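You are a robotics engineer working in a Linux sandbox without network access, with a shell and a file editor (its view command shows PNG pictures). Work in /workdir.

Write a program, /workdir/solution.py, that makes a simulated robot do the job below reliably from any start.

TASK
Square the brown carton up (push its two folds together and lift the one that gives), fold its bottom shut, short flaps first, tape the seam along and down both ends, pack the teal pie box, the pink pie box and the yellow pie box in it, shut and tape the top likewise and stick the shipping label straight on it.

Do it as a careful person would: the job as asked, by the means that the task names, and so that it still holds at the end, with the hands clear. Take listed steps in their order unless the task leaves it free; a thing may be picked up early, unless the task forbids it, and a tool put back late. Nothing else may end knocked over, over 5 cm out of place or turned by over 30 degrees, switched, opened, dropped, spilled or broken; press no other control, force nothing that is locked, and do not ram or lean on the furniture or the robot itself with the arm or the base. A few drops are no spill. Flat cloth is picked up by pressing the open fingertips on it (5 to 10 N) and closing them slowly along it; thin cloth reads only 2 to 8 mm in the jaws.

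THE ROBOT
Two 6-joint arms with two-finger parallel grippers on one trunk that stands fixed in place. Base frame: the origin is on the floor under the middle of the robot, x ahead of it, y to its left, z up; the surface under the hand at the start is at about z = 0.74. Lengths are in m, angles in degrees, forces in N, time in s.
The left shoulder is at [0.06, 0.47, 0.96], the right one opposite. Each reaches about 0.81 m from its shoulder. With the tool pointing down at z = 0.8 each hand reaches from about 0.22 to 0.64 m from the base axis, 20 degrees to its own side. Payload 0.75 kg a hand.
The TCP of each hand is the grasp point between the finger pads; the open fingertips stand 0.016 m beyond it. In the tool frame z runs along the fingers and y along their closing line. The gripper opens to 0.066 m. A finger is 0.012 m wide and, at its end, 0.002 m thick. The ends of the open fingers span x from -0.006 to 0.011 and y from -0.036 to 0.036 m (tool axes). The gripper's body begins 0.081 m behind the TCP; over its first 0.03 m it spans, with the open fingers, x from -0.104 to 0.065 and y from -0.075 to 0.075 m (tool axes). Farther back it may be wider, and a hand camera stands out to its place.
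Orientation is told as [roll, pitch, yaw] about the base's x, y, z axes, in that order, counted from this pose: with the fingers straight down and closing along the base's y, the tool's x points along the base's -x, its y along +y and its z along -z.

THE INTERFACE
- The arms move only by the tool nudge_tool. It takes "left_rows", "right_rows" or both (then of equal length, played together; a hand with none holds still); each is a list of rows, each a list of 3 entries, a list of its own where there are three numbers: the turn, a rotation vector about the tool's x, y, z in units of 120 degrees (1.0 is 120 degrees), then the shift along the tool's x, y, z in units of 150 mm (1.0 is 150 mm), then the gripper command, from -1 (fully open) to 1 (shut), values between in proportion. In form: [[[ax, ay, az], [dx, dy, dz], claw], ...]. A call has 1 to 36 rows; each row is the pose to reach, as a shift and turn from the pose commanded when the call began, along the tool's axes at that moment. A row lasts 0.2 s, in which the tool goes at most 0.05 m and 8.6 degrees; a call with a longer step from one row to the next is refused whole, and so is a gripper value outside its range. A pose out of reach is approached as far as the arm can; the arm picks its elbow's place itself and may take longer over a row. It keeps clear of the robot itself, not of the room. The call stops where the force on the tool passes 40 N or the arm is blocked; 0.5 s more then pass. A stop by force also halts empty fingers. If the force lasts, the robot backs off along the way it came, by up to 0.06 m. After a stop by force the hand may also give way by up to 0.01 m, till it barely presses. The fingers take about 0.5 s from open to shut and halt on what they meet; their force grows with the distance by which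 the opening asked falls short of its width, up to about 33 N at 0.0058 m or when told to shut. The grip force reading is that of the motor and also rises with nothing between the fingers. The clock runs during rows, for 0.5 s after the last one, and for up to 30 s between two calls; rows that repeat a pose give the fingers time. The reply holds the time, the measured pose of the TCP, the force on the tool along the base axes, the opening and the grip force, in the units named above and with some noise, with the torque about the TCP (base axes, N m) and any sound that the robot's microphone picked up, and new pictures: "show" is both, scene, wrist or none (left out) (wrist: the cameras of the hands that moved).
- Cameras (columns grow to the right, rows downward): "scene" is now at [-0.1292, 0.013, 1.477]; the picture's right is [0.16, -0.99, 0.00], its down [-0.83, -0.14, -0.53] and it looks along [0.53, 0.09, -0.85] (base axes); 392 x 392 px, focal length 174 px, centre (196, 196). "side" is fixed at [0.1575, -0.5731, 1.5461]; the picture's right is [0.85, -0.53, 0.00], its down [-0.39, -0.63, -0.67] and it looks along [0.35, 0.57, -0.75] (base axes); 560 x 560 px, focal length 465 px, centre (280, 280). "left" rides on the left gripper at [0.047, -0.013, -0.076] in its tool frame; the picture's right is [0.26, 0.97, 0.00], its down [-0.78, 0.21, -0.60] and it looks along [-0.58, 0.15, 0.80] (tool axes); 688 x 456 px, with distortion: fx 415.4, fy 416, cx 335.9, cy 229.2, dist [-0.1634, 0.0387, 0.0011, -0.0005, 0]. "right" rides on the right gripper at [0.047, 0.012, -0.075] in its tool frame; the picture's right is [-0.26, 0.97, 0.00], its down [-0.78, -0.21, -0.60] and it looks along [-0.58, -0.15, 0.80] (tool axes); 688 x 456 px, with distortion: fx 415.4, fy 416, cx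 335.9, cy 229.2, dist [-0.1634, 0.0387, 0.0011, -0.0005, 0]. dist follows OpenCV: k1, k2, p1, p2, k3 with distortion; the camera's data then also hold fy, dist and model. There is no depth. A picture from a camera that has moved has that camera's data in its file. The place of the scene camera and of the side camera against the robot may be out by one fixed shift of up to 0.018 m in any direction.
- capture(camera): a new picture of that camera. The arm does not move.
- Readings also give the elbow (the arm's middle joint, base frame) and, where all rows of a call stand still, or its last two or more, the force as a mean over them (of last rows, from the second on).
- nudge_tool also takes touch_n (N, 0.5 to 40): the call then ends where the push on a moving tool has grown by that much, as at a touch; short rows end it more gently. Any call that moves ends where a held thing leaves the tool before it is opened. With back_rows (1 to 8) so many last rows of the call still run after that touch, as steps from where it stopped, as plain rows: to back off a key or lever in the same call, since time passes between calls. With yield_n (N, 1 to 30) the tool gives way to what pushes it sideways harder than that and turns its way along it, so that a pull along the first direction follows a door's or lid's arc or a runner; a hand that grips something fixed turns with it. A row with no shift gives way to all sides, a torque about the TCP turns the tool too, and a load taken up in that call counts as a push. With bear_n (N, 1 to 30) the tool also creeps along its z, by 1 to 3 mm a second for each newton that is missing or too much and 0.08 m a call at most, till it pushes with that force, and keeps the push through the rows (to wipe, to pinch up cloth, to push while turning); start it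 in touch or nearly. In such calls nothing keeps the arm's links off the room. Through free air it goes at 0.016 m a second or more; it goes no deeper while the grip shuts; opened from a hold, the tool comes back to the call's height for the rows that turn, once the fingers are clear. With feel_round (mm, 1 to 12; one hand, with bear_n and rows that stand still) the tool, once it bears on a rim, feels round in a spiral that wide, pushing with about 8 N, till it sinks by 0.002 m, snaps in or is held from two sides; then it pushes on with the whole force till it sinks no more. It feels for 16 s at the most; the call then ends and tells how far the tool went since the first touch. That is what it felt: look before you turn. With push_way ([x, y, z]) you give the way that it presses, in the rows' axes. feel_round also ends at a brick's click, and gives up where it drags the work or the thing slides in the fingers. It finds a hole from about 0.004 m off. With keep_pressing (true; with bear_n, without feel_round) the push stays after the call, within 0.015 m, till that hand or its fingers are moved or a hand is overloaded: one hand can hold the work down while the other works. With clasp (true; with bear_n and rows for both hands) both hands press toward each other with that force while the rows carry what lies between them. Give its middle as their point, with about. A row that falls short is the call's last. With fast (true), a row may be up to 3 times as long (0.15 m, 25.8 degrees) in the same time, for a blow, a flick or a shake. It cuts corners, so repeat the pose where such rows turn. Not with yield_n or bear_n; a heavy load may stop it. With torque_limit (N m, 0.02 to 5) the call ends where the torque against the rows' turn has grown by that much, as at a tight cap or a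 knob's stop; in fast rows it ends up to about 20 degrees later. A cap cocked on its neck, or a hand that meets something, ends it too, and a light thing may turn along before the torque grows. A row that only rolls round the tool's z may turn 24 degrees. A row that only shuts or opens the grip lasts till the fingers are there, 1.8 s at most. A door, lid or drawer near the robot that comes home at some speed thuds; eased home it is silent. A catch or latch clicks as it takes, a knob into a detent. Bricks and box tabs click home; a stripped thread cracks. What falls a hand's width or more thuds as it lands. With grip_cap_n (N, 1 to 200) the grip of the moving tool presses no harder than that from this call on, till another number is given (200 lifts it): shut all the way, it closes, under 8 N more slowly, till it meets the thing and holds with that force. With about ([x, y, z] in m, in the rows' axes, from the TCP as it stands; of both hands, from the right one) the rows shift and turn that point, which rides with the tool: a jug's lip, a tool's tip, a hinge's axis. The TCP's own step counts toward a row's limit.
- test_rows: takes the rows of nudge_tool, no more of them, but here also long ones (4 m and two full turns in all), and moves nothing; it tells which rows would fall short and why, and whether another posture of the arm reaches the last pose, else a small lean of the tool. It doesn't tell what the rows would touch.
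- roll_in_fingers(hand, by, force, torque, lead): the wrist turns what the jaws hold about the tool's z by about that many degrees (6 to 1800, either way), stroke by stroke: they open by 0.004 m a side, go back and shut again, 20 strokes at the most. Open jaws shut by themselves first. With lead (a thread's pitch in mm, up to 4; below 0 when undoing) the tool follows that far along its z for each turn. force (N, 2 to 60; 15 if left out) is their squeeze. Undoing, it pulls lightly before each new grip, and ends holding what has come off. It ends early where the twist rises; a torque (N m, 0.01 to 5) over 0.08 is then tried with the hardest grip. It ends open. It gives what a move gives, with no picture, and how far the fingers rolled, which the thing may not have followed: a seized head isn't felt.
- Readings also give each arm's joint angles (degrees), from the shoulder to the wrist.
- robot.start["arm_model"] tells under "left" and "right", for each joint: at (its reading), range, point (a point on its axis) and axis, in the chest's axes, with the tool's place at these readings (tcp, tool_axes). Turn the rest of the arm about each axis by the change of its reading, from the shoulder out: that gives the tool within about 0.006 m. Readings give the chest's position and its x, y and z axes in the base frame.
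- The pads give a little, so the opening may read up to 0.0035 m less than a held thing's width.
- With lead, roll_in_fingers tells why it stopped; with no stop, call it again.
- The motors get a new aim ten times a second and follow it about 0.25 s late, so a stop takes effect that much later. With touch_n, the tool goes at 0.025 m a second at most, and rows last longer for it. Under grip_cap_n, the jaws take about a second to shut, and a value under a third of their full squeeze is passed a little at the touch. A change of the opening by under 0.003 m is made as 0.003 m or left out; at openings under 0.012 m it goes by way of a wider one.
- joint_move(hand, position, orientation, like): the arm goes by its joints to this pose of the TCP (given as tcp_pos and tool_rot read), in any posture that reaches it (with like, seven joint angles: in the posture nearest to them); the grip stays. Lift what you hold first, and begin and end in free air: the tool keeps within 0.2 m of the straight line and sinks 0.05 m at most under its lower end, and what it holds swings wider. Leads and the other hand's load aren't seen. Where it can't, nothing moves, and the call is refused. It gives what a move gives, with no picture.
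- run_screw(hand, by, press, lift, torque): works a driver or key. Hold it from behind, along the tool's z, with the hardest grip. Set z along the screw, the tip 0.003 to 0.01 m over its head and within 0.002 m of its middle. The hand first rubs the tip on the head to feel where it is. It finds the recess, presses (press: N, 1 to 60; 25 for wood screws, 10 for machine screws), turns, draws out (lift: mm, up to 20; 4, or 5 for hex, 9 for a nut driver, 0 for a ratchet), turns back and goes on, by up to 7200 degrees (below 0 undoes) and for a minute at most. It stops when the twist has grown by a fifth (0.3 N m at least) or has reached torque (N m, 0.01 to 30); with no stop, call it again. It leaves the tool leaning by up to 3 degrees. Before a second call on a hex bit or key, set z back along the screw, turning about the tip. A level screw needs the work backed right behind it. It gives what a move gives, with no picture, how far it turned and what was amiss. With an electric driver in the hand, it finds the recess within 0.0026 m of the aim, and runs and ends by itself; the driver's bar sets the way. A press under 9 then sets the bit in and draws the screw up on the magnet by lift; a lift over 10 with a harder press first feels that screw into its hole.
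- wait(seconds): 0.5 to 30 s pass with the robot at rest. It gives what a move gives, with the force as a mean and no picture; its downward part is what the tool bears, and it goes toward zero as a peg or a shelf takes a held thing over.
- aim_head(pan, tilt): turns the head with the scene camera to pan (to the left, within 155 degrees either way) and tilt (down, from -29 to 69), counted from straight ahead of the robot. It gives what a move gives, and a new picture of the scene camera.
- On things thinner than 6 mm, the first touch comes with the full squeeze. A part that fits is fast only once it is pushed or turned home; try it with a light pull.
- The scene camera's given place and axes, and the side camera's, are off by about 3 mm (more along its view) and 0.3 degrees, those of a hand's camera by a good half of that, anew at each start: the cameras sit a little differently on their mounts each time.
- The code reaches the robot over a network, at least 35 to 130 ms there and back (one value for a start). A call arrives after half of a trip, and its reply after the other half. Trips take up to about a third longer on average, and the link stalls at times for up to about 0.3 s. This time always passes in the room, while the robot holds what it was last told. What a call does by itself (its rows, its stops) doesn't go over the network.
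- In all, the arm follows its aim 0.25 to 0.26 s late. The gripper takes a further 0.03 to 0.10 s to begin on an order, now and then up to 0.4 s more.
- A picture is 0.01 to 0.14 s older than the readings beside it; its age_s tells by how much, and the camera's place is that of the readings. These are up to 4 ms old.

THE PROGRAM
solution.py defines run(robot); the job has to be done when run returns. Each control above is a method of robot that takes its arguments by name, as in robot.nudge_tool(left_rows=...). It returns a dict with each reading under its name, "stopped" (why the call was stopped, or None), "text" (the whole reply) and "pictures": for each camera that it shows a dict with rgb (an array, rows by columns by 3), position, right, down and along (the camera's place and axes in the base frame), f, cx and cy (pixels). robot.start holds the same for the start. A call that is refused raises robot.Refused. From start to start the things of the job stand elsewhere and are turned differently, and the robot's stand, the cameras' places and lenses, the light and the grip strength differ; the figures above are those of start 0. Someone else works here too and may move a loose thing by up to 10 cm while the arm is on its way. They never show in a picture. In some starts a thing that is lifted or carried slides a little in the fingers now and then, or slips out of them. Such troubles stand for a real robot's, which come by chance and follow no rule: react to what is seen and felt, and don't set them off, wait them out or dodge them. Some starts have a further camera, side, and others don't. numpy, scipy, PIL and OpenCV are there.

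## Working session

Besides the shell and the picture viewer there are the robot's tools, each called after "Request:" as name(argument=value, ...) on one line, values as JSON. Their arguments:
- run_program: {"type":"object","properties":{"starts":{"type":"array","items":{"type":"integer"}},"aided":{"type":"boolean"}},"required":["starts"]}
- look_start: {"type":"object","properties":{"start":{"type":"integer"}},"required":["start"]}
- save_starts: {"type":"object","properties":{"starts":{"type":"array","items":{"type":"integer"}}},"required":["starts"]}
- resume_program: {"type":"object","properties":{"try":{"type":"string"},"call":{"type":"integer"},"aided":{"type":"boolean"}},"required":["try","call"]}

Start 0 reads:
t: 0.0
left_tcp_pos: [0.4507, 0.3575, 1.0311]
left_tool_rot: [0.4, 0.8, -0.2]
left_wrist_force: [0.0, -0.4, 0.4]
left_torque: [-0.03, 0.01, 0.01]
left_width: 0.066
left_grasp_force: 0.0
left_joint angles: [16.1, 9.8, 0.0, 82.9, -0.1, 88.1, 15.9]
left_elbow: [0.1661, 0.4391, 1.2451]
right_tcp_pos: [0.286, -0.0354, 1.0495]
right_tool_rot: [-0.8, 0.5, 0.3]
right_wrist_force: [0.2, 0.2, 0.2]
right_torque: [-0.01, 0.01, 0.01]
right_width: 0.066
right_grasp_force: 0.2
right_joint angles: [62.5, 29.3, 0.0, 49.8, 0.1, 101.9, 62.2]
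right_elbow: [0.1518, -0.2939, 1.1922]
chest position: [0.0, 0.0, 0.96]
chest axes: [[1.0, -0.0004, 0.0], [0.0004, 1.0, 0.0], [0.0, 0.0, 1.0]]
head pan, tilt: [9.4, 57.7]
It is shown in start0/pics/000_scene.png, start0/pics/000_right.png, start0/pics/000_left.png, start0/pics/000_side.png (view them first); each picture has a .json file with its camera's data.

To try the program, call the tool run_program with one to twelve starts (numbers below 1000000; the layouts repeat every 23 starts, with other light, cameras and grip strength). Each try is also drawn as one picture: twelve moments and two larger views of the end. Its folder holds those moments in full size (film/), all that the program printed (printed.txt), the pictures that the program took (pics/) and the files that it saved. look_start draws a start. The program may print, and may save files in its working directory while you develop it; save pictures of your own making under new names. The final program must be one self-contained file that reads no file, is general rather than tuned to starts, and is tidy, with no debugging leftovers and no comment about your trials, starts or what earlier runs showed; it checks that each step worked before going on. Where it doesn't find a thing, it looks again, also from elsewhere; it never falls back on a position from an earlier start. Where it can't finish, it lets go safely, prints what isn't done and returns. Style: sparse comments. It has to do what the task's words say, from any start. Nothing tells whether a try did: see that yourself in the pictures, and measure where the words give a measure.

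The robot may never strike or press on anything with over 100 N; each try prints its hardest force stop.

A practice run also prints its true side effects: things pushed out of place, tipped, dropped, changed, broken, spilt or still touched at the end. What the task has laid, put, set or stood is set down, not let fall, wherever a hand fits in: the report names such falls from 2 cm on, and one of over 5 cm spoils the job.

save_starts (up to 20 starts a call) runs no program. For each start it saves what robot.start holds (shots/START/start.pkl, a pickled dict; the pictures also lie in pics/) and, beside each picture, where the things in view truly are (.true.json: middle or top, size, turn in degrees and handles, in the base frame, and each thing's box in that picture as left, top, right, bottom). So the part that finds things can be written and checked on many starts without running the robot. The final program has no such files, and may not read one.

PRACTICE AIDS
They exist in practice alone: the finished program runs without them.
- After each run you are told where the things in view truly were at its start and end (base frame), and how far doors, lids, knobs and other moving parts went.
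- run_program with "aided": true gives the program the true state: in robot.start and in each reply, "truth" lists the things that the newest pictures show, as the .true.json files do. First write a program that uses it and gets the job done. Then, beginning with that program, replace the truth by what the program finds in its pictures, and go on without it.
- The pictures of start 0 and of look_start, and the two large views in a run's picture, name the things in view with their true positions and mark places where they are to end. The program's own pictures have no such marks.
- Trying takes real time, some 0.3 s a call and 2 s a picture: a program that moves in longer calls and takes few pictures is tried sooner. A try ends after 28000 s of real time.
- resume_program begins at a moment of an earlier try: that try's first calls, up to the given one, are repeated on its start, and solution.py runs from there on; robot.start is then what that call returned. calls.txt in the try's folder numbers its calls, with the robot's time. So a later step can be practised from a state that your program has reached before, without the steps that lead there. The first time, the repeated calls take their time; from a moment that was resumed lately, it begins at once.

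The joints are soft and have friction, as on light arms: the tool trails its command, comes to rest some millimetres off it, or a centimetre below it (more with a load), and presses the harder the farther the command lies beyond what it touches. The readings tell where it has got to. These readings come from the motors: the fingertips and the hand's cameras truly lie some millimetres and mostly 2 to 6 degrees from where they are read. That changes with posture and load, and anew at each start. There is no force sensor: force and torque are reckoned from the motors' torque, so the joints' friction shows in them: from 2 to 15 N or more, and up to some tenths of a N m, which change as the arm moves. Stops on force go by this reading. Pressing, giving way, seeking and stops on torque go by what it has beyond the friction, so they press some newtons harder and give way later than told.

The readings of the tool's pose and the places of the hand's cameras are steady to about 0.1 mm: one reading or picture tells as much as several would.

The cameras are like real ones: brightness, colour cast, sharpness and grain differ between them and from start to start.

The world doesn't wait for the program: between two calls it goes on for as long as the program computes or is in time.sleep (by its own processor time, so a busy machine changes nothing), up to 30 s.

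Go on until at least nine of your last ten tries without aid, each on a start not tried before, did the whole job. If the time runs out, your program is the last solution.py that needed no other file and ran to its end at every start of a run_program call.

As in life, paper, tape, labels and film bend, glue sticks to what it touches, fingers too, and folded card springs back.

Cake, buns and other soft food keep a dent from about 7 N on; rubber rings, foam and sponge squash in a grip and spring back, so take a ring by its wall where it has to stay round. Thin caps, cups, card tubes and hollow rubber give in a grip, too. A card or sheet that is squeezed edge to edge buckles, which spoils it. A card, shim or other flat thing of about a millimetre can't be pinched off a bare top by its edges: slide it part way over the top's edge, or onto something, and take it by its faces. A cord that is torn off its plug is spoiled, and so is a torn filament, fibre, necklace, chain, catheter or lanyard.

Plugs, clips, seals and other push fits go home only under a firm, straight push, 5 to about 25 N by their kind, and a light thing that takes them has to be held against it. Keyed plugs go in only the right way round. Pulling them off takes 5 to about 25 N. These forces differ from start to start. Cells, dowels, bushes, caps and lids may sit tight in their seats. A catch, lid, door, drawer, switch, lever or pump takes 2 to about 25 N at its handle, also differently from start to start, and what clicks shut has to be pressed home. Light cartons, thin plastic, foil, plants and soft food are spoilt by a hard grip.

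```bash
cd /workdir; ls -laR . | head -50; cat start0/pics/*.json; nproc; free -g; python3 -V; pip list 2>/dev/null
```

```text
.:
total 16
drwxr-xr-x  4 agent agent 4096 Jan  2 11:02 .
drwxr-xr-x 22 root  root  4096 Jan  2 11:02 ..
drwxr-xr-x  2 agent agent 4096 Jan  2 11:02 pics
drwxr-xr-x  3 agent agent 4096 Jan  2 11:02 start0

./pics:
total 8
drwxr-xr-x 2 agent agent 4096 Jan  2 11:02 .
drwxr-xr-x 4 agent agent 4096 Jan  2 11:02 ..

./start0:
total 12
drwxr-xr-x 3 agent agent 4096 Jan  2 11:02 .
drwxr-xr-x 4 agent agent 4096 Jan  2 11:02 ..
drwxr-xr-x 2 agent agent 4096 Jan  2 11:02 pics

./start0/pics:
total 1544
drwxr-xr-x 2 agent agent   4096 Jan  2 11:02 .
drwxr-xr-x 3 agent agent   4096 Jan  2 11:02 ..
-rw-r--r-- 1 agent agent    275 Jan  1  1970 000_left.json
-rw-r--r-- 1 agent agent 461699 Jan  1  1970 000_left.png
-rw-r--r-- 1 agent agent    279 Jan  1  1970 000_right.json
-rw-r--r-- 1 agent agent 387407 Jan  1  1970 000_right.png
-rw-r--r-- 1 agent agent    196 Jan  1  1970 000_scene.json
-rw-r--r-- 1 agent agent 219297 Jan  1  1970 000_scene.png
-rw-r--r-- 1 agent agent    198 Jan  1  1970 000_side.json
-rw-r--r-- 1 agent agent 479453 Jan  1  1970 000_side.png
{"position": [0.4036, 0.344, 1.1062], "right": [-0.2527, 0.9675, 0.0093], "down": [0.7834, 0.199, 0.5888], "along": [0.5678, 0.1561, -0.8083], "f": 415.4, "cx": 335.9, "cy": 229.2, "fy": 416.0, "dist": [-0.1634, 0.0387, 0.0011, -0.0005, 0], "model": "radial", "age_s": 0.046}{"position": [0.2393, -0.0231, 1.1245], "right": [0.2512, 0.9678, -0.0161], "down": [0.7801, -0.1925, 0.5953], "along": [0.5731, -0.1621, -0.8034], "f": 415.4, "cx": 335.9, "cy": 229.2, "fy": 416.0, "dist": [-0.1634, 0.0387, 0.0011, -0.0005, 0], "model": "radial", "age_s": 0.03}{"position": [-0.1292, 0.013, 1.477], "right": [0.1638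, -0.9865, 0.0], "down": [-0.8341, -0.1385, -0.534], "along": [0.5268, 0.0874, -0.8455], "f": 173.9, "cx": 196.0, "cy": 196.0, "age_s": 0.046}{"position": [0.1575, -0.5731, 1.5461], "right": [0.8503, -0.5263, 0.0], "down": [-0.3922, -0.6336, -0.6669], "along": [0.351, 0.5671, -0.7451], "f": 465.1, "cx": 280.0, "cy": 280.0, "age_s": 0.096}2
               total        used        free      shared  buff/cache   available
Mem:               3           0           3           0           0           3
Swap:              0           0           0
Python 3.13.15
```

View /workdir/start0/pics/000_scene.png

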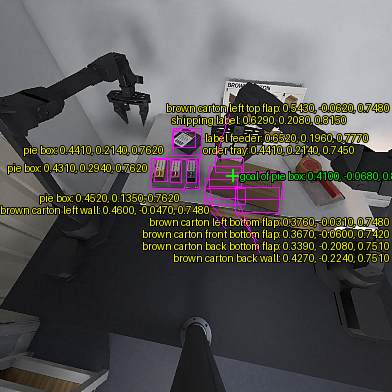

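View /workdir/start0/pics/000_side.png

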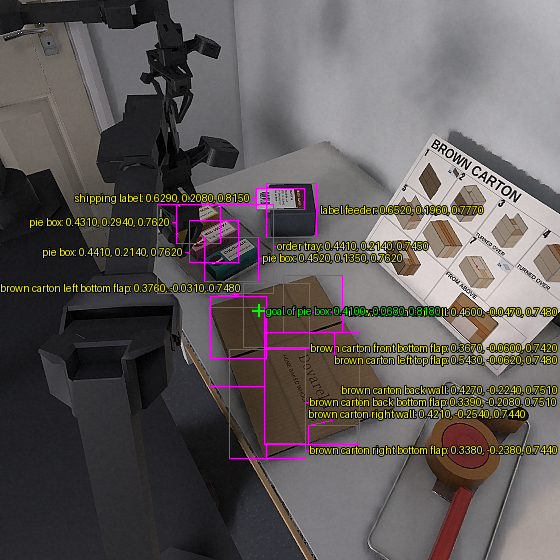

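View /workdir/start0/pics/000_left.png

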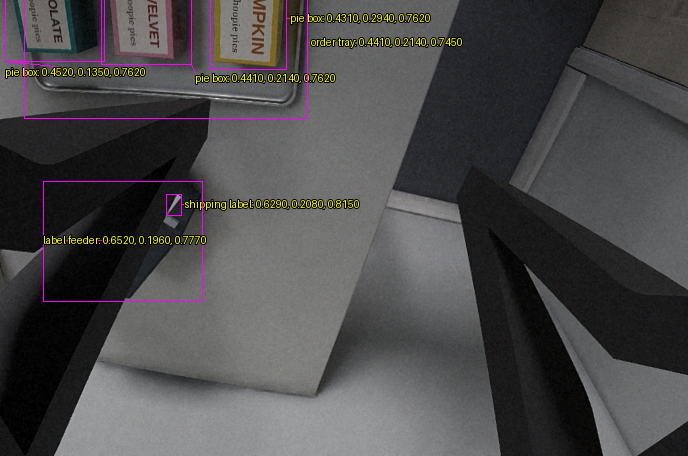

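View /workdir/start0/pics/000_right.png

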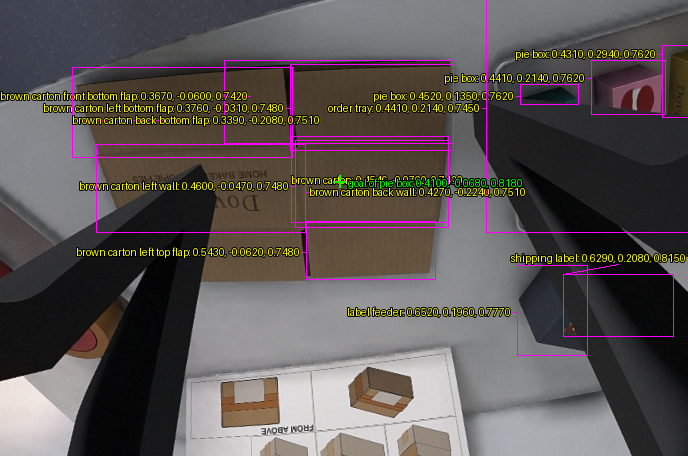

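Request:
save_starts(starts=[0,1,2,3,4,5,6,7,8,9,10,11,12,13,14,15,16,17,18,19])

```text
shots/0: start.pkl, pics/000_scene.true.json, pics/000_right.true.json, pics/000_left.true.json, pics/000_side.true.json
shots/1: start.pkl, pics/000_scene.true.json, pics/000_right.true.json, pics/000_left.true.json, pics/000_side.true.json
shots/2: start.pkl, pics/000_scene.true.json, pics/000_right.true.json, pics/000_left.true.json, pics/000_side.true.json
shots/3: start.pkl, pics/000_scene.true.json, pics/000_right.true.json, pics/000_left.true.json, pics/000_side.true.json
shots/4: start.pkl, pics/000_scene.true.json, pics/000_right.true.json, pics/000_left.true.json, pics/000_side.true.json
shots/5: start.pkl, pics/000_scene.true.json, pics/000_right.true.json, pics/000_left.true.json, pics/000_side.true.json
shots/6: start.pkl, pics/000_scene.true.json, pics/000_right.true.json, pics/000_left.true.json, pics/000_side.true.json
shots/7: start.pkl, pics/000_scene.true.json, pics/000_right.true.json, pics/000_left.true.json, pics/000_side.true.json
shots/8: start.pkl, pics/000_scene.true.json, pics/000_right.true.json, pics/000_left.true.json, pics/000_side.true.json
shots/9: start.pkl, pics/000_scene.true.json, pics/000_right.true.json, pics/000_left.true.json, pics/000_side.true.json
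shots/10: start.pkl, pics/000_scene.true.json, pics/000_right.true.json, pics/000_left.true.json, pics/000_side.true.json
shots/11: start.pkl, pics/000_scene.true.json, pics/000_right.true.json, pics/000_left.true.json, pics/000_side.true.json
shots/12: start.pkl, pics/000_scene.true.json, pics/000_right.true.json, pics/000_left.true.json, pics/000_side.true.json
shots/13: start.pkl, pics/000_scene.true.json, pics/000_right.true.json, pics/000_left.true.json, pics/000_side.true.json
shots/14: start.pkl, pics/000_scene.true.json, pics/000_right.true.json, pics/000_left.true.json, pics/000_side.true.json
shots/15: start.pkl, pics/000_scene.true.json, pics/000_right.true.json, pics/000_left.true.json, pics/000_side.true.json
shots/16: start.pkl, pics/000_scene.true.json, pics/000_right.true.json, pics/000_left.true.json, pics/000_side.true.json
shots/17: start.pkl, pics/000_scene.true.json, pics/000_right.true.json, pics/000_left.true.json, pics/000_side.true.json
shots/18: start.pkl, pics/000_scene.true.json, pics/000_right.true.json, pics/000_left.true.json, pics/000_side.true.json
shots/19: start.pkl, pics/000_scene.true.json, pics/000_right.true.json, pics/000_left.true.json, pics/000_side.true.json
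```

Request:
save_starts(starts=[20,21,22])

```text
shots/20: start.pkl, pics/000_scene.true.json, pics/000_right.true.json, pics/000_left.true.json, pics/000_side.true.json
shots/21: start.pkl, pics/000_scene.true.json, pics/000_right.true.json, pics/000_left.true.json, pics/000_side.true.json
shots/22: start.pkl, pics/000_scene.true.json, pics/000_right.true.json, pics/000_left.true.json, pics/000_side.true.json
```

```bash
cd /workdir; ls shots/0/pics shots/1/pics; python3 -c "
import json
for c in ['scene','side']:
    d=json.load(open(f'shots/0/pics/000_{c}.true.json'))
    print(c,type(d))
    for x in (d if isinstance(d,list) else d.items()): print(x)
"; python3 -c "
import pickle
d=pickle.load(open('shots/0/start.pkl','rb'))
for k,v in d.items():
    if k!='pictures': print(k,':',v)
for k,v in d['pictures'].items(): print(k,{a:(b if a!='rgb' else b.shape) for a,b in v.items()})
"; python3 -c "import numpy,scipy,cv2,PIL;print(numpy.__version__,scipy.__version__,cv2.__version__,PIL.__version__)"; python3 -c "import mujoco"; python3 -c "import matplotlib"; which gcc g++ cc
```

```text
shots/0/pics:
000_left.json
000_left.png
000_left.true.json
000_right.json
000_right.png
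000_right.true.json
000_scene.json
000_scene.png
000_scene.true.json
000_side.json
000_side.png
000_side.true.json

shots/1/pics:
000_left.json
000_left.png
000_left.true.json
000_right.json
000_right.png
000_right.true.json
000_scene.json
000_scene.png
000_scene.true.json
000_side.json
000_side.png
000_side.true.json
scene <class 'dict'>
('time_s', 0.0)
('things', [{'name': 'brown carton', 'centre': [0.454, -0.076, 0.742], 'size': [0.21, 0.101, 0.004], 'yaw': -101.0, 'tilt': 0, 'foot_top_z': [0.74, 0.743]}, {'name': 'pie box', 'centre': [0.452, 0.135, 0.762], 'size': [0.118, 0.048, 0.036], 'yaw': 7.0, 'tilt': 0, 'foot_top_z': [0.744, 0.78], 'box': [186, 160, 196, 182]}, {'name': 'brown carton inside', 'top': [0.41, -0.068, 0.818], 'size': [0.198, 0.138], 'yaw': -101.0}, {'name': 'pie box', 'centre': [0.441, 0.214, 0.762], 'size': [0.118, 0.048, 0.036], 'yaw': 7.0, 'tilt': 0, 'foot_top_z': [0.744, 0.78], 'box': [170, 160, 181, 182]}, {'name': 'pie box', 'centre': [0.431, 0.294, 0.762], 'size': [0.118, 0.048, 0.036], 'yaw': 7.0, 'tilt': 0, 'foot_top_z': [0.744, 0.78], 'box': [154, 159, 167, 181]}, {'name': 'shipping label', 'centre': [0.629, 0.208, 0.815], 'size': [0.076, 0.114, 0.0], 'yaw': -119.0, 'tilt': 0, 'foot_top_z': [0.814, 0.816], 'box': [172, 131, 195, 147]}, {'name': 'brown carton left bottom flap', 'centre': [0.376, -0.031, 0.748], 'handles': [[0.343, -0.049, 0.749]], 'moves': 'turns', 'axis': [-0.18, -0.98, 0.03], 'pivot': [0.414, -0.038, 0.748], 'now': 0.0, 'shut_open': [90.0, 0.0], 'box': [205, 179, 237, 198]}, {'name': 'brown carton front bottom flap', 'centre': [0.367, -0.06, 0.742], 'handles': [[0.344, -0.021, 0.742]], 'moves': 'turns', 'axis': [0.18, 0.98, 0.0], 'pivot': [0.404, -0.067, 0.742], 'now': 0.0, 'shut_open': [90.0, 0.0], 'box': [205, 188, 245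, 204]}, {'name': 'order tray', 'centre': [0.441, 0.214, 0.745], 'size': [0.24, 0.2, 0.011], 'yaw': -83.0, 'tilt': 0, 'foot_top_z': [0.74, 0.751], 'box': [151, 158, 199, 189]}, {'name': 'brown carton back bottom flap', 'centre': [0.339, -0.208, 0.751], 'handles': [[0.304, -0.235, 0.751]], 'moves': 'turns', 'axis': [-0.18, -0.98, 0.0], 'pivot': [0.377, -0.215, 0.751], 'now': 0.0, 'shut_open': [90.0, 0.0], 'box': [235, 187, 279, 212]}, {'name': 'brown carton left wall', 'centre': [0.46, -0.047, 0.748], 'moves': 'turns', 'axis': [-0.98, 0.18, 0.0], 'pivot': [0.446, -0.121, 0.749], 'now': 2.0, 'shut_open': [90.0, 0.0], 'box': [209, 166, 241, 186]}, {'name': 'label feeder', 'centre': [0.652, 0.196, 0.777], 'size': [0.12, 0.118, 0.075], 'yaw': -119.0, 'tilt': 0, 'foot_top_z': [0.74, 0.815], 'box': [173, 128, 201, 155]}, {'name': 'brown carton right bottom flap', 'centre': [0.338, -0.238, 0.744], 'handles': [[0.313, -0.209, 0.744]], 'moves': 'turns', 'axis': [0.18, 0.98, -0.03], 'pivot': [0.375, -0.245, 0.744], 'now': -0.0, 'shut_open': [90.0, 0.0]}, {'name': 'brown carton back wall', 'centre': [0.427, -0.224, 0.751], 'moves': 'turns', 'axis': [-0.98, 0.18, 0.0], 'pivot': [0.407, -0.327, 0.749], 'now': 178.0, 'shut_open': [90.0, 0.0], 'box': [237, 172, 282, 199]}, {'name': 'brown carton left top flap', 'centre': [0.543, -0.062, 0.748], 'handles': [[0.573, -0.068, 0.748]], 'moves': 'turns', 'axis': [0.18, 0.98, -0.03], 'pivot': [0.506, -0.055, 0.748], 'now': 0.0, 'shut_open': [90.0, 0.0], 'box': [215, 158, 243, 172]}, {'name': 'brown carton right wall', 'centre': [0.421, -0.254, 0.744], 'moves': 'turns', 'axis': [-0.98, 0.18, 0.0], 'pivot': [0.435, -0.18, 0.743], 'now': 2.0, 'shut_open': [90.0, 0.0]}])
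side <class 'dict'>
('time_s', 0.0)
('things', [{'name': 'brown carton', 'centre': [0.454, -0.076, 0.742], 'size': [0.21, 0.101, 0.004], 'yaw': -101.0, 'tilt': 0, 'foot_top_z': [0.74, 0.743]}, {'name': 'pie box', 'centre': [0.452, 0.135, 0.762], 'size': [0.118, 0.048, 0.036], 'yaw': 7.0, 'tilt': 0, 'foot_top_z': [0.744, 0.78], 'box': [204, 237, 258, 281]}, {'name': 'brown carton inside', 'top': [0.41, -0.068, 0.818], 'size': [0.198, 0.138], 'yaw': -101.0}, {'name': 'pie box', 'centre': [0.441, 0.214, 0.762], 'size': [0.118, 0.048, 0.036], 'yaw': 7.0, 'tilt': 0, 'foot_top_z': [0.744, 0.78], 'box': [189, 220, 238, 262]}, {'name': 'pie box', 'centre': [0.431, 0.294, 0.762], 'size': [0.118, 0.048, 0.036], 'yaw': 7.0, 'tilt': 0, 'foot_top_z': [0.744, 0.78], 'box': [176, 204, 220, 243]}, {'name': 'shipping label', 'centre': [0.629, 0.208, 0.815], 'size': [0.076, 0.114, 0.0], 'yaw': -119.0, 'tilt': 0, 'foot_top_z': [0.814, 0.816], 'box': [256, 188, 304, 209]}, {'name': 'brown carton left bottom flap', 'centre': [0.376, -0.031, 0.748], 'handles': [[0.343, -0.049, 0.749]], 'moves': 'turns', 'axis': [-0.18, -0.98, 0.03], 'pivot': [0.414, -0.038, 0.748], 'now': 0.0, 'shut_open': [90.0, 0.0], 'box': [210, 296, 266, 358]}, {'name': 'brown carton front bottom flap', 'centre': [0.367, -0.06, 0.742], 'handles': [[0.344, -0.021, 0.742]], 'moves': 'turns', 'axis': [0.18, 0.98, 0.0], 'pivot': [0.404, -0.067, 0.742], 'now': 0.0, 'shut_open': [90.0, 0.0], 'box': [209, 307, 264, 386]}, {'name': 'order tray', 'centre': [0.441, 0.214, 0.745], 'size': [0.24, 0.2, 0.011], 'yaw': -83.0, 'tilt': 0, 'foot_top_z': [0.74, 0.751], 'box': [157, 204, 273, 293]}, {'name': 'brown carton back bottom flap', 'centre': [0.339, -0.208, 0.751], 'handles': [[0.304, -0.235, 0.751]], 'moves': 'turns', 'axis': [-0.18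, -0.98, 0.0], 'pivot': [0.377, -0.215, 0.751], 'now': 0.0, 'shut_open': [90.0, 0.0], 'box': [229, 349, 305, 458]}, {'name': 'brown carton left wall', 'centre': [0.46, -0.047, 0.748], 'moves': 'turns', 'axis': [-0.98, 0.18, 0.0], 'pivot': [0.446, -0.121, 0.749], 'now': 2.0, 'shut_open': [90.0, 0.0], 'box': [243, 283, 309, 347]}, {'name': 'label feeder', 'centre': [0.652, 0.196, 0.777], 'size': [0.12, 0.118, 0.075], 'yaw': -119.0, 'tilt': 0, 'foot_top_z': [0.74, 0.815], 'box': [266, 183, 316, 237]}, {'name': 'brown carton right bottom flap', 'centre': [0.338, -0.238, 0.744], 'handles': [[0.313, -0.209, 0.744]], 'moves': 'turns', 'axis': [0.18, 0.98, -0.03], 'pivot': [0.375, -0.245, 0.744], 'now': -0.0, 'shut_open': [90.0, 0.0], 'box': [266, 443, 305, 458]}, {'name': 'brown carton back wall', 'centre': [0.427, -0.224, 0.751], 'moves': 'turns', 'axis': [-0.98, 0.18, 0.0], 'pivot': [0.407, -0.327, 0.749], 'now': 178.0, 'shut_open': [90.0, 0.0], 'box': [264, 332, 359, 444]}, {'name': 'brown carton left top flap', 'centre': [0.543, -0.062, 0.748], 'handles': [[0.573, -0.068, 0.748]], 'moves': 'turns', 'axis': [0.18, 0.98, -0.03], 'pivot': [0.506, -0.055, 0.748], 'now': 0.0, 'shut_open': [90.0, 0.0], 'box': [283, 275, 342, 332]}, {'name': 'brown carton right wall', 'centre': [0.421, -0.254, 0.744], 'moves': 'turns', 'axis': [-0.98, 0.18, 0.0], 'pivot': [0.435, -0.18, 0.743], 'now': 2.0, 'shut_open': [90.0, 0.0], 'box': [308, 425, 357, 444]}])
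stopped : None
text : t: 0.0
left_tcp_pos: [0.4507, 0.3575, 1.0311]
left_tool_rot: [0.4, 0.8, -0.2]
left_wrist_force: [0.0, -0.4, 0.4]
left_torque: [-0.03, 0.01, 0.01]
left_width: 0.066
left_grasp_force: 0.0
left_joint angles: [16.1, 9.8, 0.0, 82.9, -0.1, 88.1, 15.9]
left_elbow: [0.1661, 0.4391, 1.2451]
right_tcp_pos: [0.286, -0.0354, 1.0495]
right_tool_rot: [-0.8, 0.5, 0.3]
right_wrist_force: [0.2, 0.2, 0.2]
right_torque: [-0.01, 0.01, 0.01]
right_width: 0.066
right_grasp_force: 0.2
right_joint angles: [62.5, 29.3, 0.0, 49.8, 0.1, 101.9, 62.2]
right_elbow: [0.1518, -0.2939, 1.1922]
chest position: [0.0, 0.0, 0.96]
chest axes: [[1.0, -0.0004, 0.0], [0.0004, 1.0, 0.0], [0.0, 0.0, 1.0]]
head pan, tilt: [9.4, 57.7]
t : 0.0
left_tcp_pos : [0.4507, 0.3575, 1.0311]
left_tool_rot : [0.4, 0.8, -0.2]
left_wrist_force : [0.0, -0.4, 0.4]
left_torque : [-0.03, 0.01, 0.01]
left_width : 0.066
left_grasp_force : 0.0
left_joint angles : [16.1, 9.8, 0.0, 82.9, -0.1, 88.1, 15.9]
left_elbow : [0.1661, 0.4391, 1.2451]
right_tcp_pos : [0.286, -0.0354, 1.0495]
right_tool_rot : [-0.8, 0.5, 0.3]
right_wrist_force : [0.2, 0.2, 0.2]
right_torque : [-0.01, 0.01, 0.01]
right_width : 0.066
right_grasp_force : 0.2
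right_joint angles : [62.5, 29.3, 0.0, 49.8, 0.1, 101.9, 62.2]
right_elbow : [0.1518, -0.2939, 1.1922]
chest position : [0.0, 0.0, 0.96]
chest axes : [[1.0, -0.0004, 0.0], [0.0004, 1.0, 0.0], [0.0, 0.0, 1.0]]
head pan, tilt : [9.4, 57.7]
arm_model : {'left': {'at': [16.14, 9.84, 0.0, 82.93, -0.15, 88.14, 15.91], 'range': [[-175.0, 175.0], [-104.0, 70.0], [0.0, 0.0], [2.0, 178.0], [-175.0, 175.0], [-105.0, 126.0], [-175.0, 175.0]], 'point': [[0.06, 0.47, -0.048], [0.06, 0.47, 0.0], [0.06, 0.47, 0.0], [0.1656, 0.4394, 0.2854], [0.3575, 0.3839, 0.2757], [0.4535, 0.3562, 0.2709], [0.4519, 0.3569, 0.1661]], 'axis': [[0.0, 0.0, -1.0], [0.2779, 0.9606, 0.0], [0.0, 0.0, 0.0], [0.2779, 0.9606, 0.0], [-0.9595, 0.2776, 0.0485], [0.2781, 0.9606, 0.0025], [0.0147, -0.0069, 0.9999]], 'slides': [False, False, False, False, False, False, False], 'tcp': [0.4506, 0.3575, 0.0711], 'tool_axes': [[-0.9999, 0.0032, 0.0139], [0.0033, 1.0, 0.0068], [-0.0139, 0.0069, -0.9999]]}, 'right': {'at': [62.49, 29.31, 0.0, 49.77, 0.06, 101.88, 62.17], 'range': [[-175.0, 175.0], [-104.0, 70.0], [0.0, 0.0], [2.0, 178.0], [-175.0, 175.0], [-105.0, 126.0], [-175.0, 175.0]], 'point': [[0.06, -0.47, -0.0481], [0.06, -0.47, 0.0], [0.06, -0.47, 0.0], [0.1518, -0.2937, 0.2324], [0.2425, -0.1195, 0.2703], [0.2879, -0.0324, 0.2893], [0.287, -0.0339, 0.1845]], 'axis': [[0.0, 0.0, 1.0], [-0.8869, 0.4619, 0.0], [0.0, 0.0, 0.0], [-0.8869, 0.4619, 0.0], [0.4535, 0.8709, 0.1894], [-0.887, 0.4617, 0.001], [-0.0087, -0.0145, -0.9999]], 'slides': [False, False, False, False, False, False, False], 'tcp': [0.2862, -0.0353, 0.0895], 'tool_axes': [[-1.0, -0.005, 0.008], [-0.0051, 0.9999, -0.0145], [-0.0079, -0.0145, -0.9999]]}}
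scene {'position': array([-0.1292,  0.013 ,  1.477 ]), 'right': array([ 0.1638, -0.9865,  0.    ]), 'down': array([-0.8341, -0.1385, -0.534 ]), 'along': array([ 0.5268,  0.0874, -0.8455]), 'f': 173.9, 'cx': 196.0, 'cy': 196.0, 'age_s': 0.046, 'rgb': (392, 392, 3)}
right {'position': array([ 0.2393, -0.0231,  1.1245]), 'right': array([ 0.2512,  0.9678, -0.0161]), 'down': array([ 0.7801, -0.1925,  0.5953]), 'along': array([ 0.5731, -0.1621, -0.8034]), 'f': 415.4, 'cx': 335.9, 'cy': 229.2, 'fy': 416.0, 'dist': array([-0.1634,  0.0387,  0.0011, -0.0005,  0.    ]), 'model': 'radial', 'age_s': 0.03, 'rgb': (456, 688, 3)}
left {'position': array([0.4036, 0.344 , 1.1062]), 'right': array([-0.2527,  0.9675,  0.0093]), 'down': array([0.7834, 0.199 , 0.5888]), 'along': array([ 0.5678,  0.1561, -0.8083]), 'f': 415.4, 'cx': 335.9, 'cy': 229.2, 'fy': 416.0, 'dist': array([-0.1634,  0.0387,  0.0011, -0.0005,  0.    ]), 'model': 'radial', 'age_s': 0.046, 'rgb': (456, 688, 3)}
side {'position': array([ 0.1575, -0.5731,  1.5461]), 'right': array([ 0.8503, -0.5263,  0.    ]), 'down': array([-0.3922, -0.6336, -0.6669]), 'along': array([ 0.351 ,  0.5671, -0.7451]), 'f': 465.1, 'cx': 280.0, 'cy': 280.0, 'age_s': 0.096, 'rgb': (560, 560, 3)}
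2.3.5 1.16.1 4.12.0 12.3.0Traceback (most recent call last):
  File "<string>", line 1, in <module>
    import matplotlib
ModuleNotFoundError: No module named 'matplotlib'
which: no gcc in (/usr/local/sbin:/usr/local/bin:/usr/sbin:/usr/bin:/sbin:/bin)
which: no g++ in (/usr/local/sbin:/usr/local/bin:/usr/sbin:/usr/bin:/sbin:/bin)
which: no cc in (/usr/local/sbin:/usr/local/bin:/usr/sbin:/usr/bin:/sbin:/bin)
```

```bash
cd /workdir; python3 -c "import mujoco; print(mujoco.__version__)"; python3 -c "
from PIL import Image
import numpy as np
for cam,s in (('side',0.7),('scene',1.0)):
  for part in range(2):
    ims=[Image.open(f'shots/{i}/pics/000_{cam}.png').convert('RGB').resize((392,392)) for i in range(part*12,min(23,part*12+12))]
    W=Image.new('RGB',(392*4,392*3))
    for k,im in enumerate(ims): W.paste(im,(392*(k%4),392*(k//4)))
    W.save(f'/tmp/m_{cam}{part}.png')
im=Image.open('shots/0/pics/000_side.png').resize((1400,1400),Image.LANCZOS); im.save('/tmp/s0.png')
"
```

```text
3.10.0
```

View /tmp/s0.png

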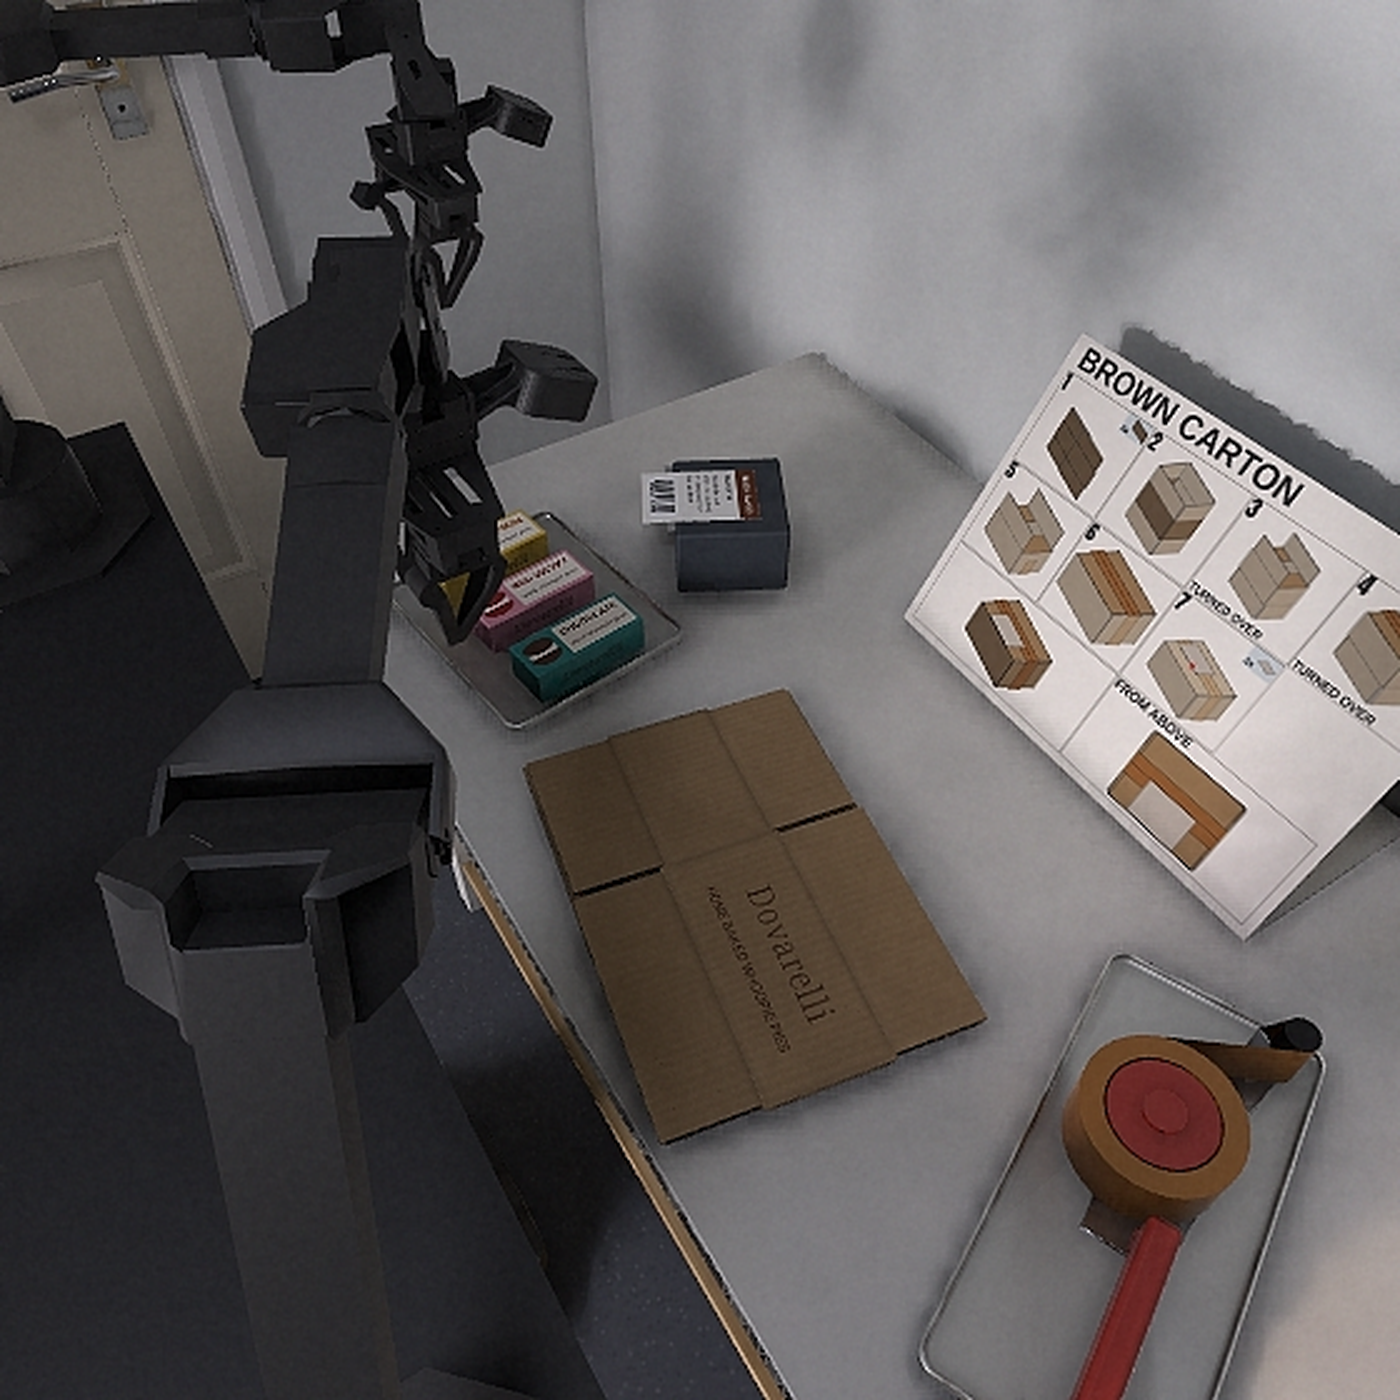

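View /tmp/m_side0.png

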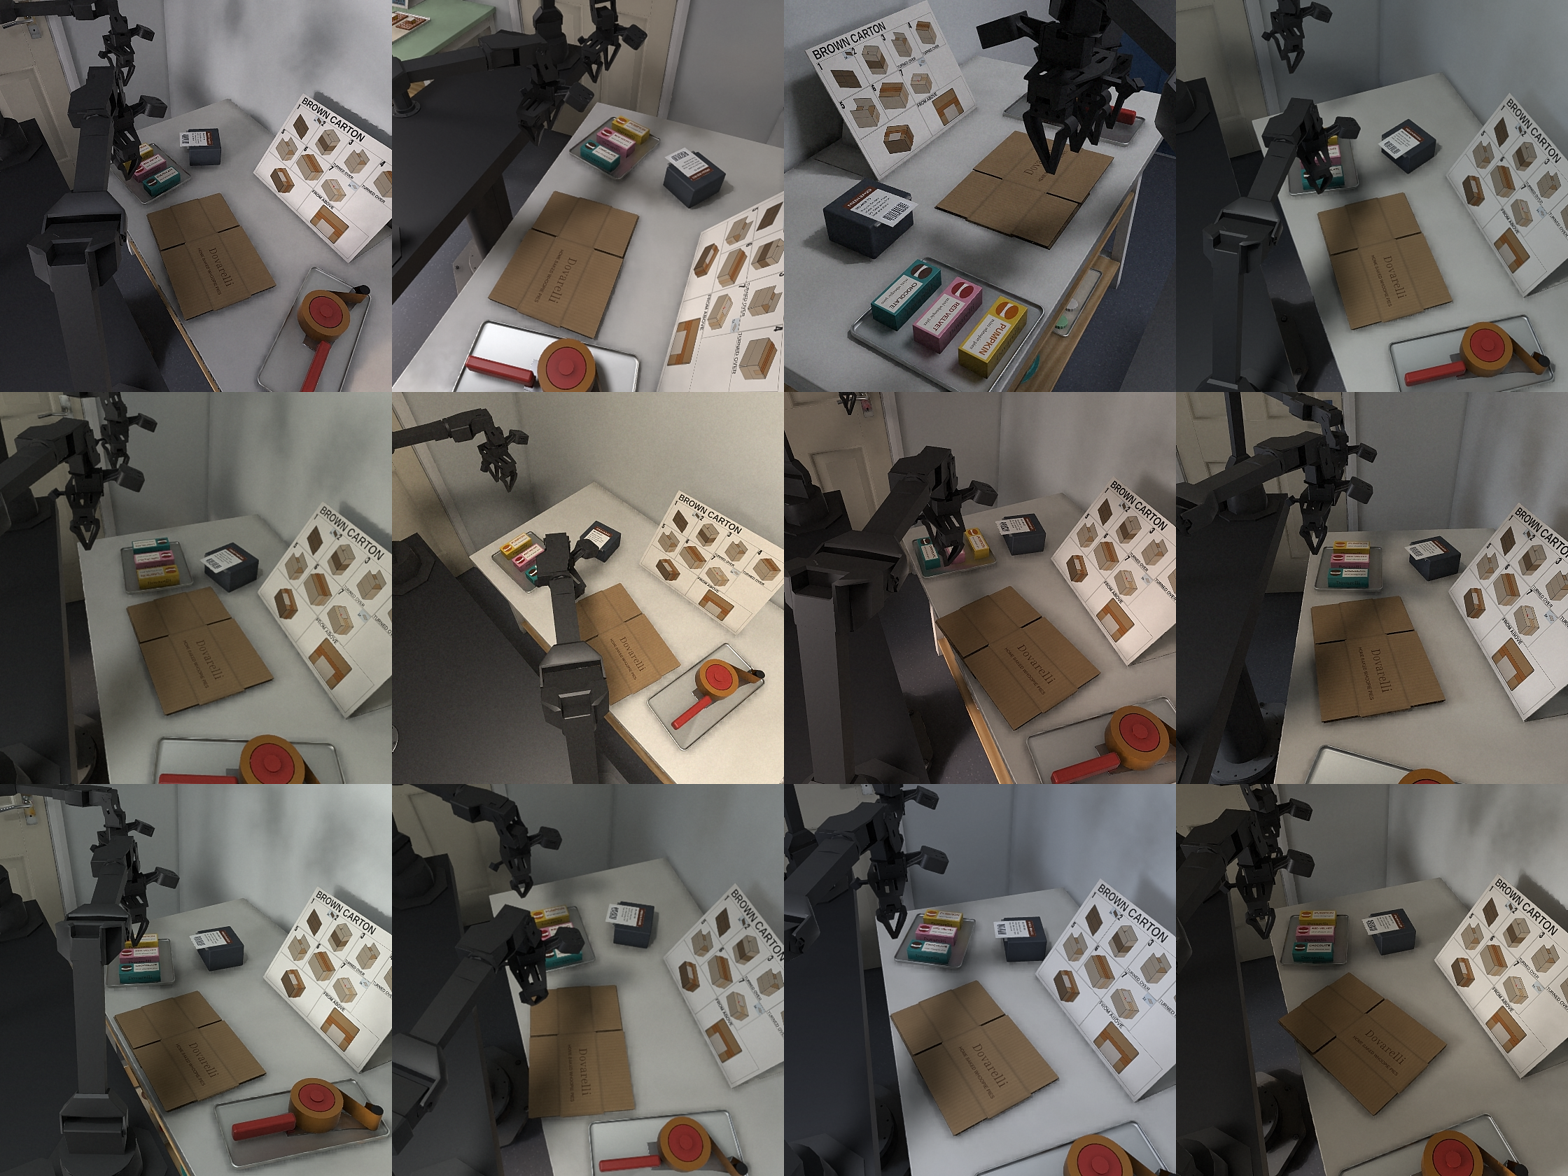

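View /tmp/m_scene0.png

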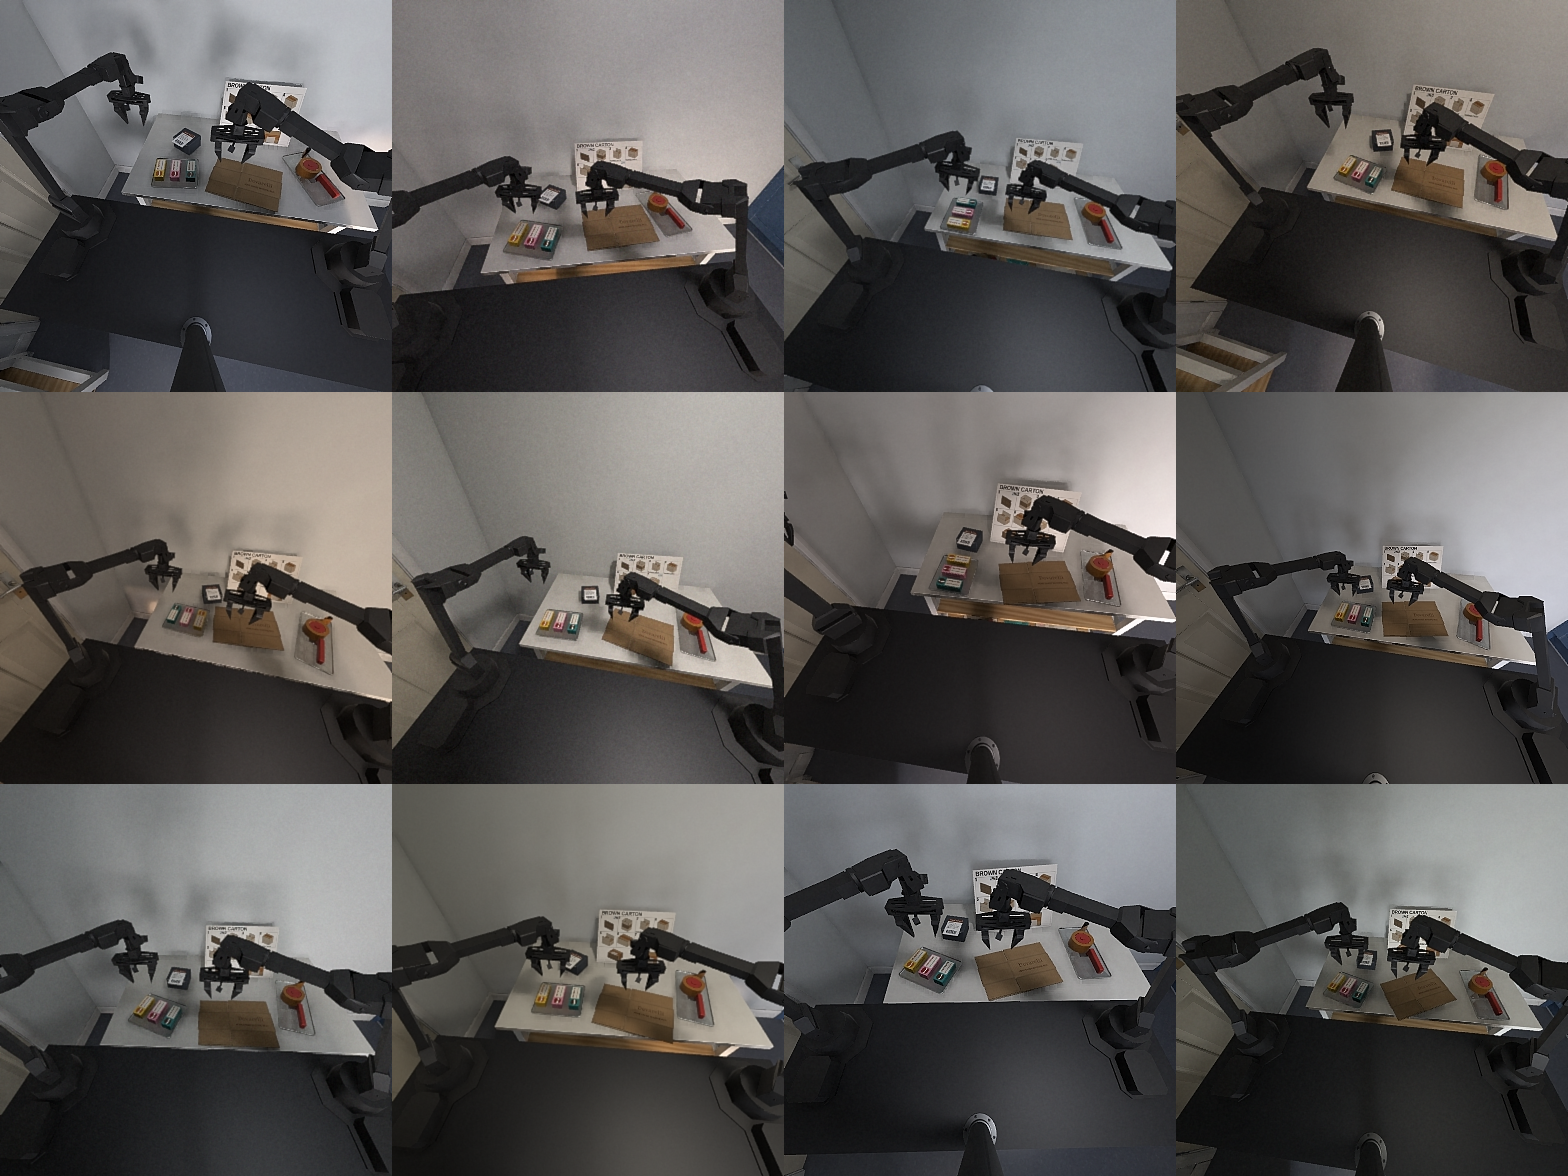

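```bash
cd /workdir; cat > /tmp/tab.py <<'E'
import json,glob,pickle
names=set()
for i in range(23):
    T={}
    cams=[]
    for f in sorted(glob.glob(f'shots/{i}/pics/*.true.json')):
        cams.append(f.split('_')[-1][:2])
        for t in json.load(open(f))['things']:
            T.setdefault(t['name'],[])
            t.pop('box',None)
            if t not in T[t['name']]: T[t['name']].append(t)
    names|=set(T)
    def g(n):
        if n not in T: return '-'
        t=T[n][0]; return '%.3f %.3f %.3f y%4.0f'%(*t['centre'],t['yaw'])
    print(i,len(cams),'| C',g('brown carton'),T['brown carton'][0]['size'],'| tray',g('order tray'),'| feed',g('label feeder'),'| ', [ (n,g(n)) for n in T if 'tape' in n and 'yaw' in T[n][0]])
print(names)
E
python3 /tmp/tab.py
```

```text
0 4 | C 0.454 -0.076 0.742 y-101 [0.21, 0.101, 0.004] | tray 0.441 0.214 0.745 y -83 | feed 0.652 0.196 0.777 y-119 |  []
1 4 | C 0.462 -0.149 0.742 y -88 [0.21, 0.101, 0.004] | tray 0.425 0.198 0.745 y-106 | feed - |  []
2 4 | C 0.515 -0.115 0.742 y -90 [0.21, 0.101, 0.004] | tray 0.452 0.223 0.745 y  -2 | feed 0.696 0.110 0.777 y -90 |  []
3 4 | C 0.476 -0.087 0.742 y -95 [0.21, 0.101, 0.004] | tray 0.426 0.206 0.745 y-102 | feed - |  []
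4 4 | C 0.461 -0.075 0.742 y -87 [0.21, 0.101, 0.004] | tray 0.447 0.185 0.745 y  85 | feed - |  []
5 4 | C 0.471 -0.101 0.742 y-105 [0.21, 0.101, 0.004] | tray 0.436 0.277 0.745 y -89 | feed 0.680 0.141 0.777 y -79 |  []
6 4 | C 0.451 -0.120 0.742 y -81 [0.21, 0.101, 0.004] | tray - | feed - |  []
7 4 | C 0.441 -0.059 0.742 y -82 [0.21, 0.101, 0.004] | tray 0.412 0.213 0.745 y -94 | feed - |  []
8 4 | C 0.363 -0.083 0.742 y -91 [0.21, 0.101, 0.004] | tray 0.395 0.227 0.745 y-111 | feed - |  []
9 4 | C 0.429 -0.100 0.742 y-103 [0.21, 0.101, 0.004] | tray 0.451 0.194 0.745 y -92 | feed 0.692 0.149 0.777 y-119 |  []
10 4 | C 0.374 -0.115 0.742 y -76 [0.21, 0.101, 0.004] | tray 0.400 0.222 0.745 y-116 | feed - |  []
11 4 | C 0.403 -0.126 0.742 y -64 [0.21, 0.101, 0.004] | tray 0.414 0.197 0.745 y-108 | feed 0.637 0.118 0.777 y -92 |  []
12 4 | C 0.476 -0.132 0.742 y-100 [0.21, 0.101, 0.004] | tray 0.459 0.151 0.745 y   3 | feed - |  []
13 4 | C 0.451 -0.072 0.742 y -96 [0.21, 0.101, 0.004] | tray 0.465 0.203 0.745 y -93 | feed - |  []
14 4 | C 0.420 -0.090 0.742 y-118 [0.21, 0.101, 0.004] | tray 0.408 0.204 0.745 y  13 | feed - |  []
15 4 | C 0.394 -0.130 0.742 y -44 [0.21, 0.101, 0.004] | tray 0.375 0.213 0.745 y   3 | feed 0.583 0.175 0.777 y -90 |  []
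16 4 | C 0.477 -0.130 0.742 y -89 [0.21, 0.101, 0.004] | tray 0.392 0.172 0.745 y 169 | feed 0.632 0.105 0.777 y-108 |  []
17 4 | C 0.454 -0.095 0.742 y -94 [0.21, 0.101, 0.004] | tray 0.432 0.248 0.745 y  -7 | feed - |  []
18 4 | C 0.473 -0.077 0.742 y -68 [0.21, 0.101, 0.004] | tray 0.418 0.199 0.745 y -76 | feed 0.687 0.121 0.777 y -85 |  []
19 4 | C 0.498 -0.134 0.742 y-120 [0.21, 0.101, 0.004] | tray 0.451 0.179 0.745 y -93 | feed - |  []
20 4 | C 0.488 -0.084 0.742 y-112 [0.21, 0.101, 0.004] | tray 0.430 0.205 0.745 y -90 | feed - |  []
21 4 | C 0.465 -0.065 0.742 y -90 [0.21, 0.101, 0.004] | tray 0.430 0.205 0.745 y -90 | feed 0.646 0.160 0.777 y -90 |  []
22 4 | C 0.465 -0.065 0.742 y -90 [0.21, 0.101, 0.004] | tray 0.430 0.205 0.745 y -90 | feed 0.646 0.160 0.777 y -90 |  []
{'brown carton right wall', 'brown carton front top flap', 'brown carton back bottom flap', 'brown carton left bottom flap', 'brown carton back top flap', 'pie box', 'brown carton right bottom flap', 'brown carton left wall', 'brown carton left top flap', 'brown carton back wall', 'brown carton', 'order tray', 'brown carton front bottom flap', 'label feeder', 'brown carton inside', 'shipping label'}
```

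Request:
look_start(start=5)

```text
t: 0.0
left_tcp_pos: [0.4597, 0.3733, 1.0374]
left_tool_rot: [0.2, 0.9, -0.1]
left_wrist_force: [-1.2, -0.8, -0.3]
left_torque: [0.03, 0.05, -0.01]
left_width: 0.0661
left_grasp_force: 0.1
left_joint angles: [13.6, 10.8, 0.0, 80.5, 0.1, 89.7, 13.4]
left_elbow: [0.1719, 0.4429, 1.244]
right_tcp_pos: [0.3481, -0.0483, 0.9757]
right_tool_rot: [-0.9, 0.6, 0.3]
right_wrist_force: [0.3, -0.4, -0.4]
right_torque: [0.01, 0.03, 0.0]
right_width: 0.0661
right_grasp_force: 0.1
right_joint angles: [55.7, 33.4, 0.0, 57.0, 0.0, 90.7, 55.3]
right_elbow: [0.181, -0.293, 1.1779]
chest position: [-0.0001, 0.0, 0.9599]
chest axes: [[1.0, -0.0004, 0.0], [0.0004, 1.0, 0.0], [0.0, 0.0, 1.0]]
head pan, tilt: [9.7, 39.3]
pictures: runs/003_start5/pics/000_scene.png, runs/003_start5/pics/000_right.png, runs/003_start5/pics/000_left.png, runs/003_start5/pics/000_side.png
```

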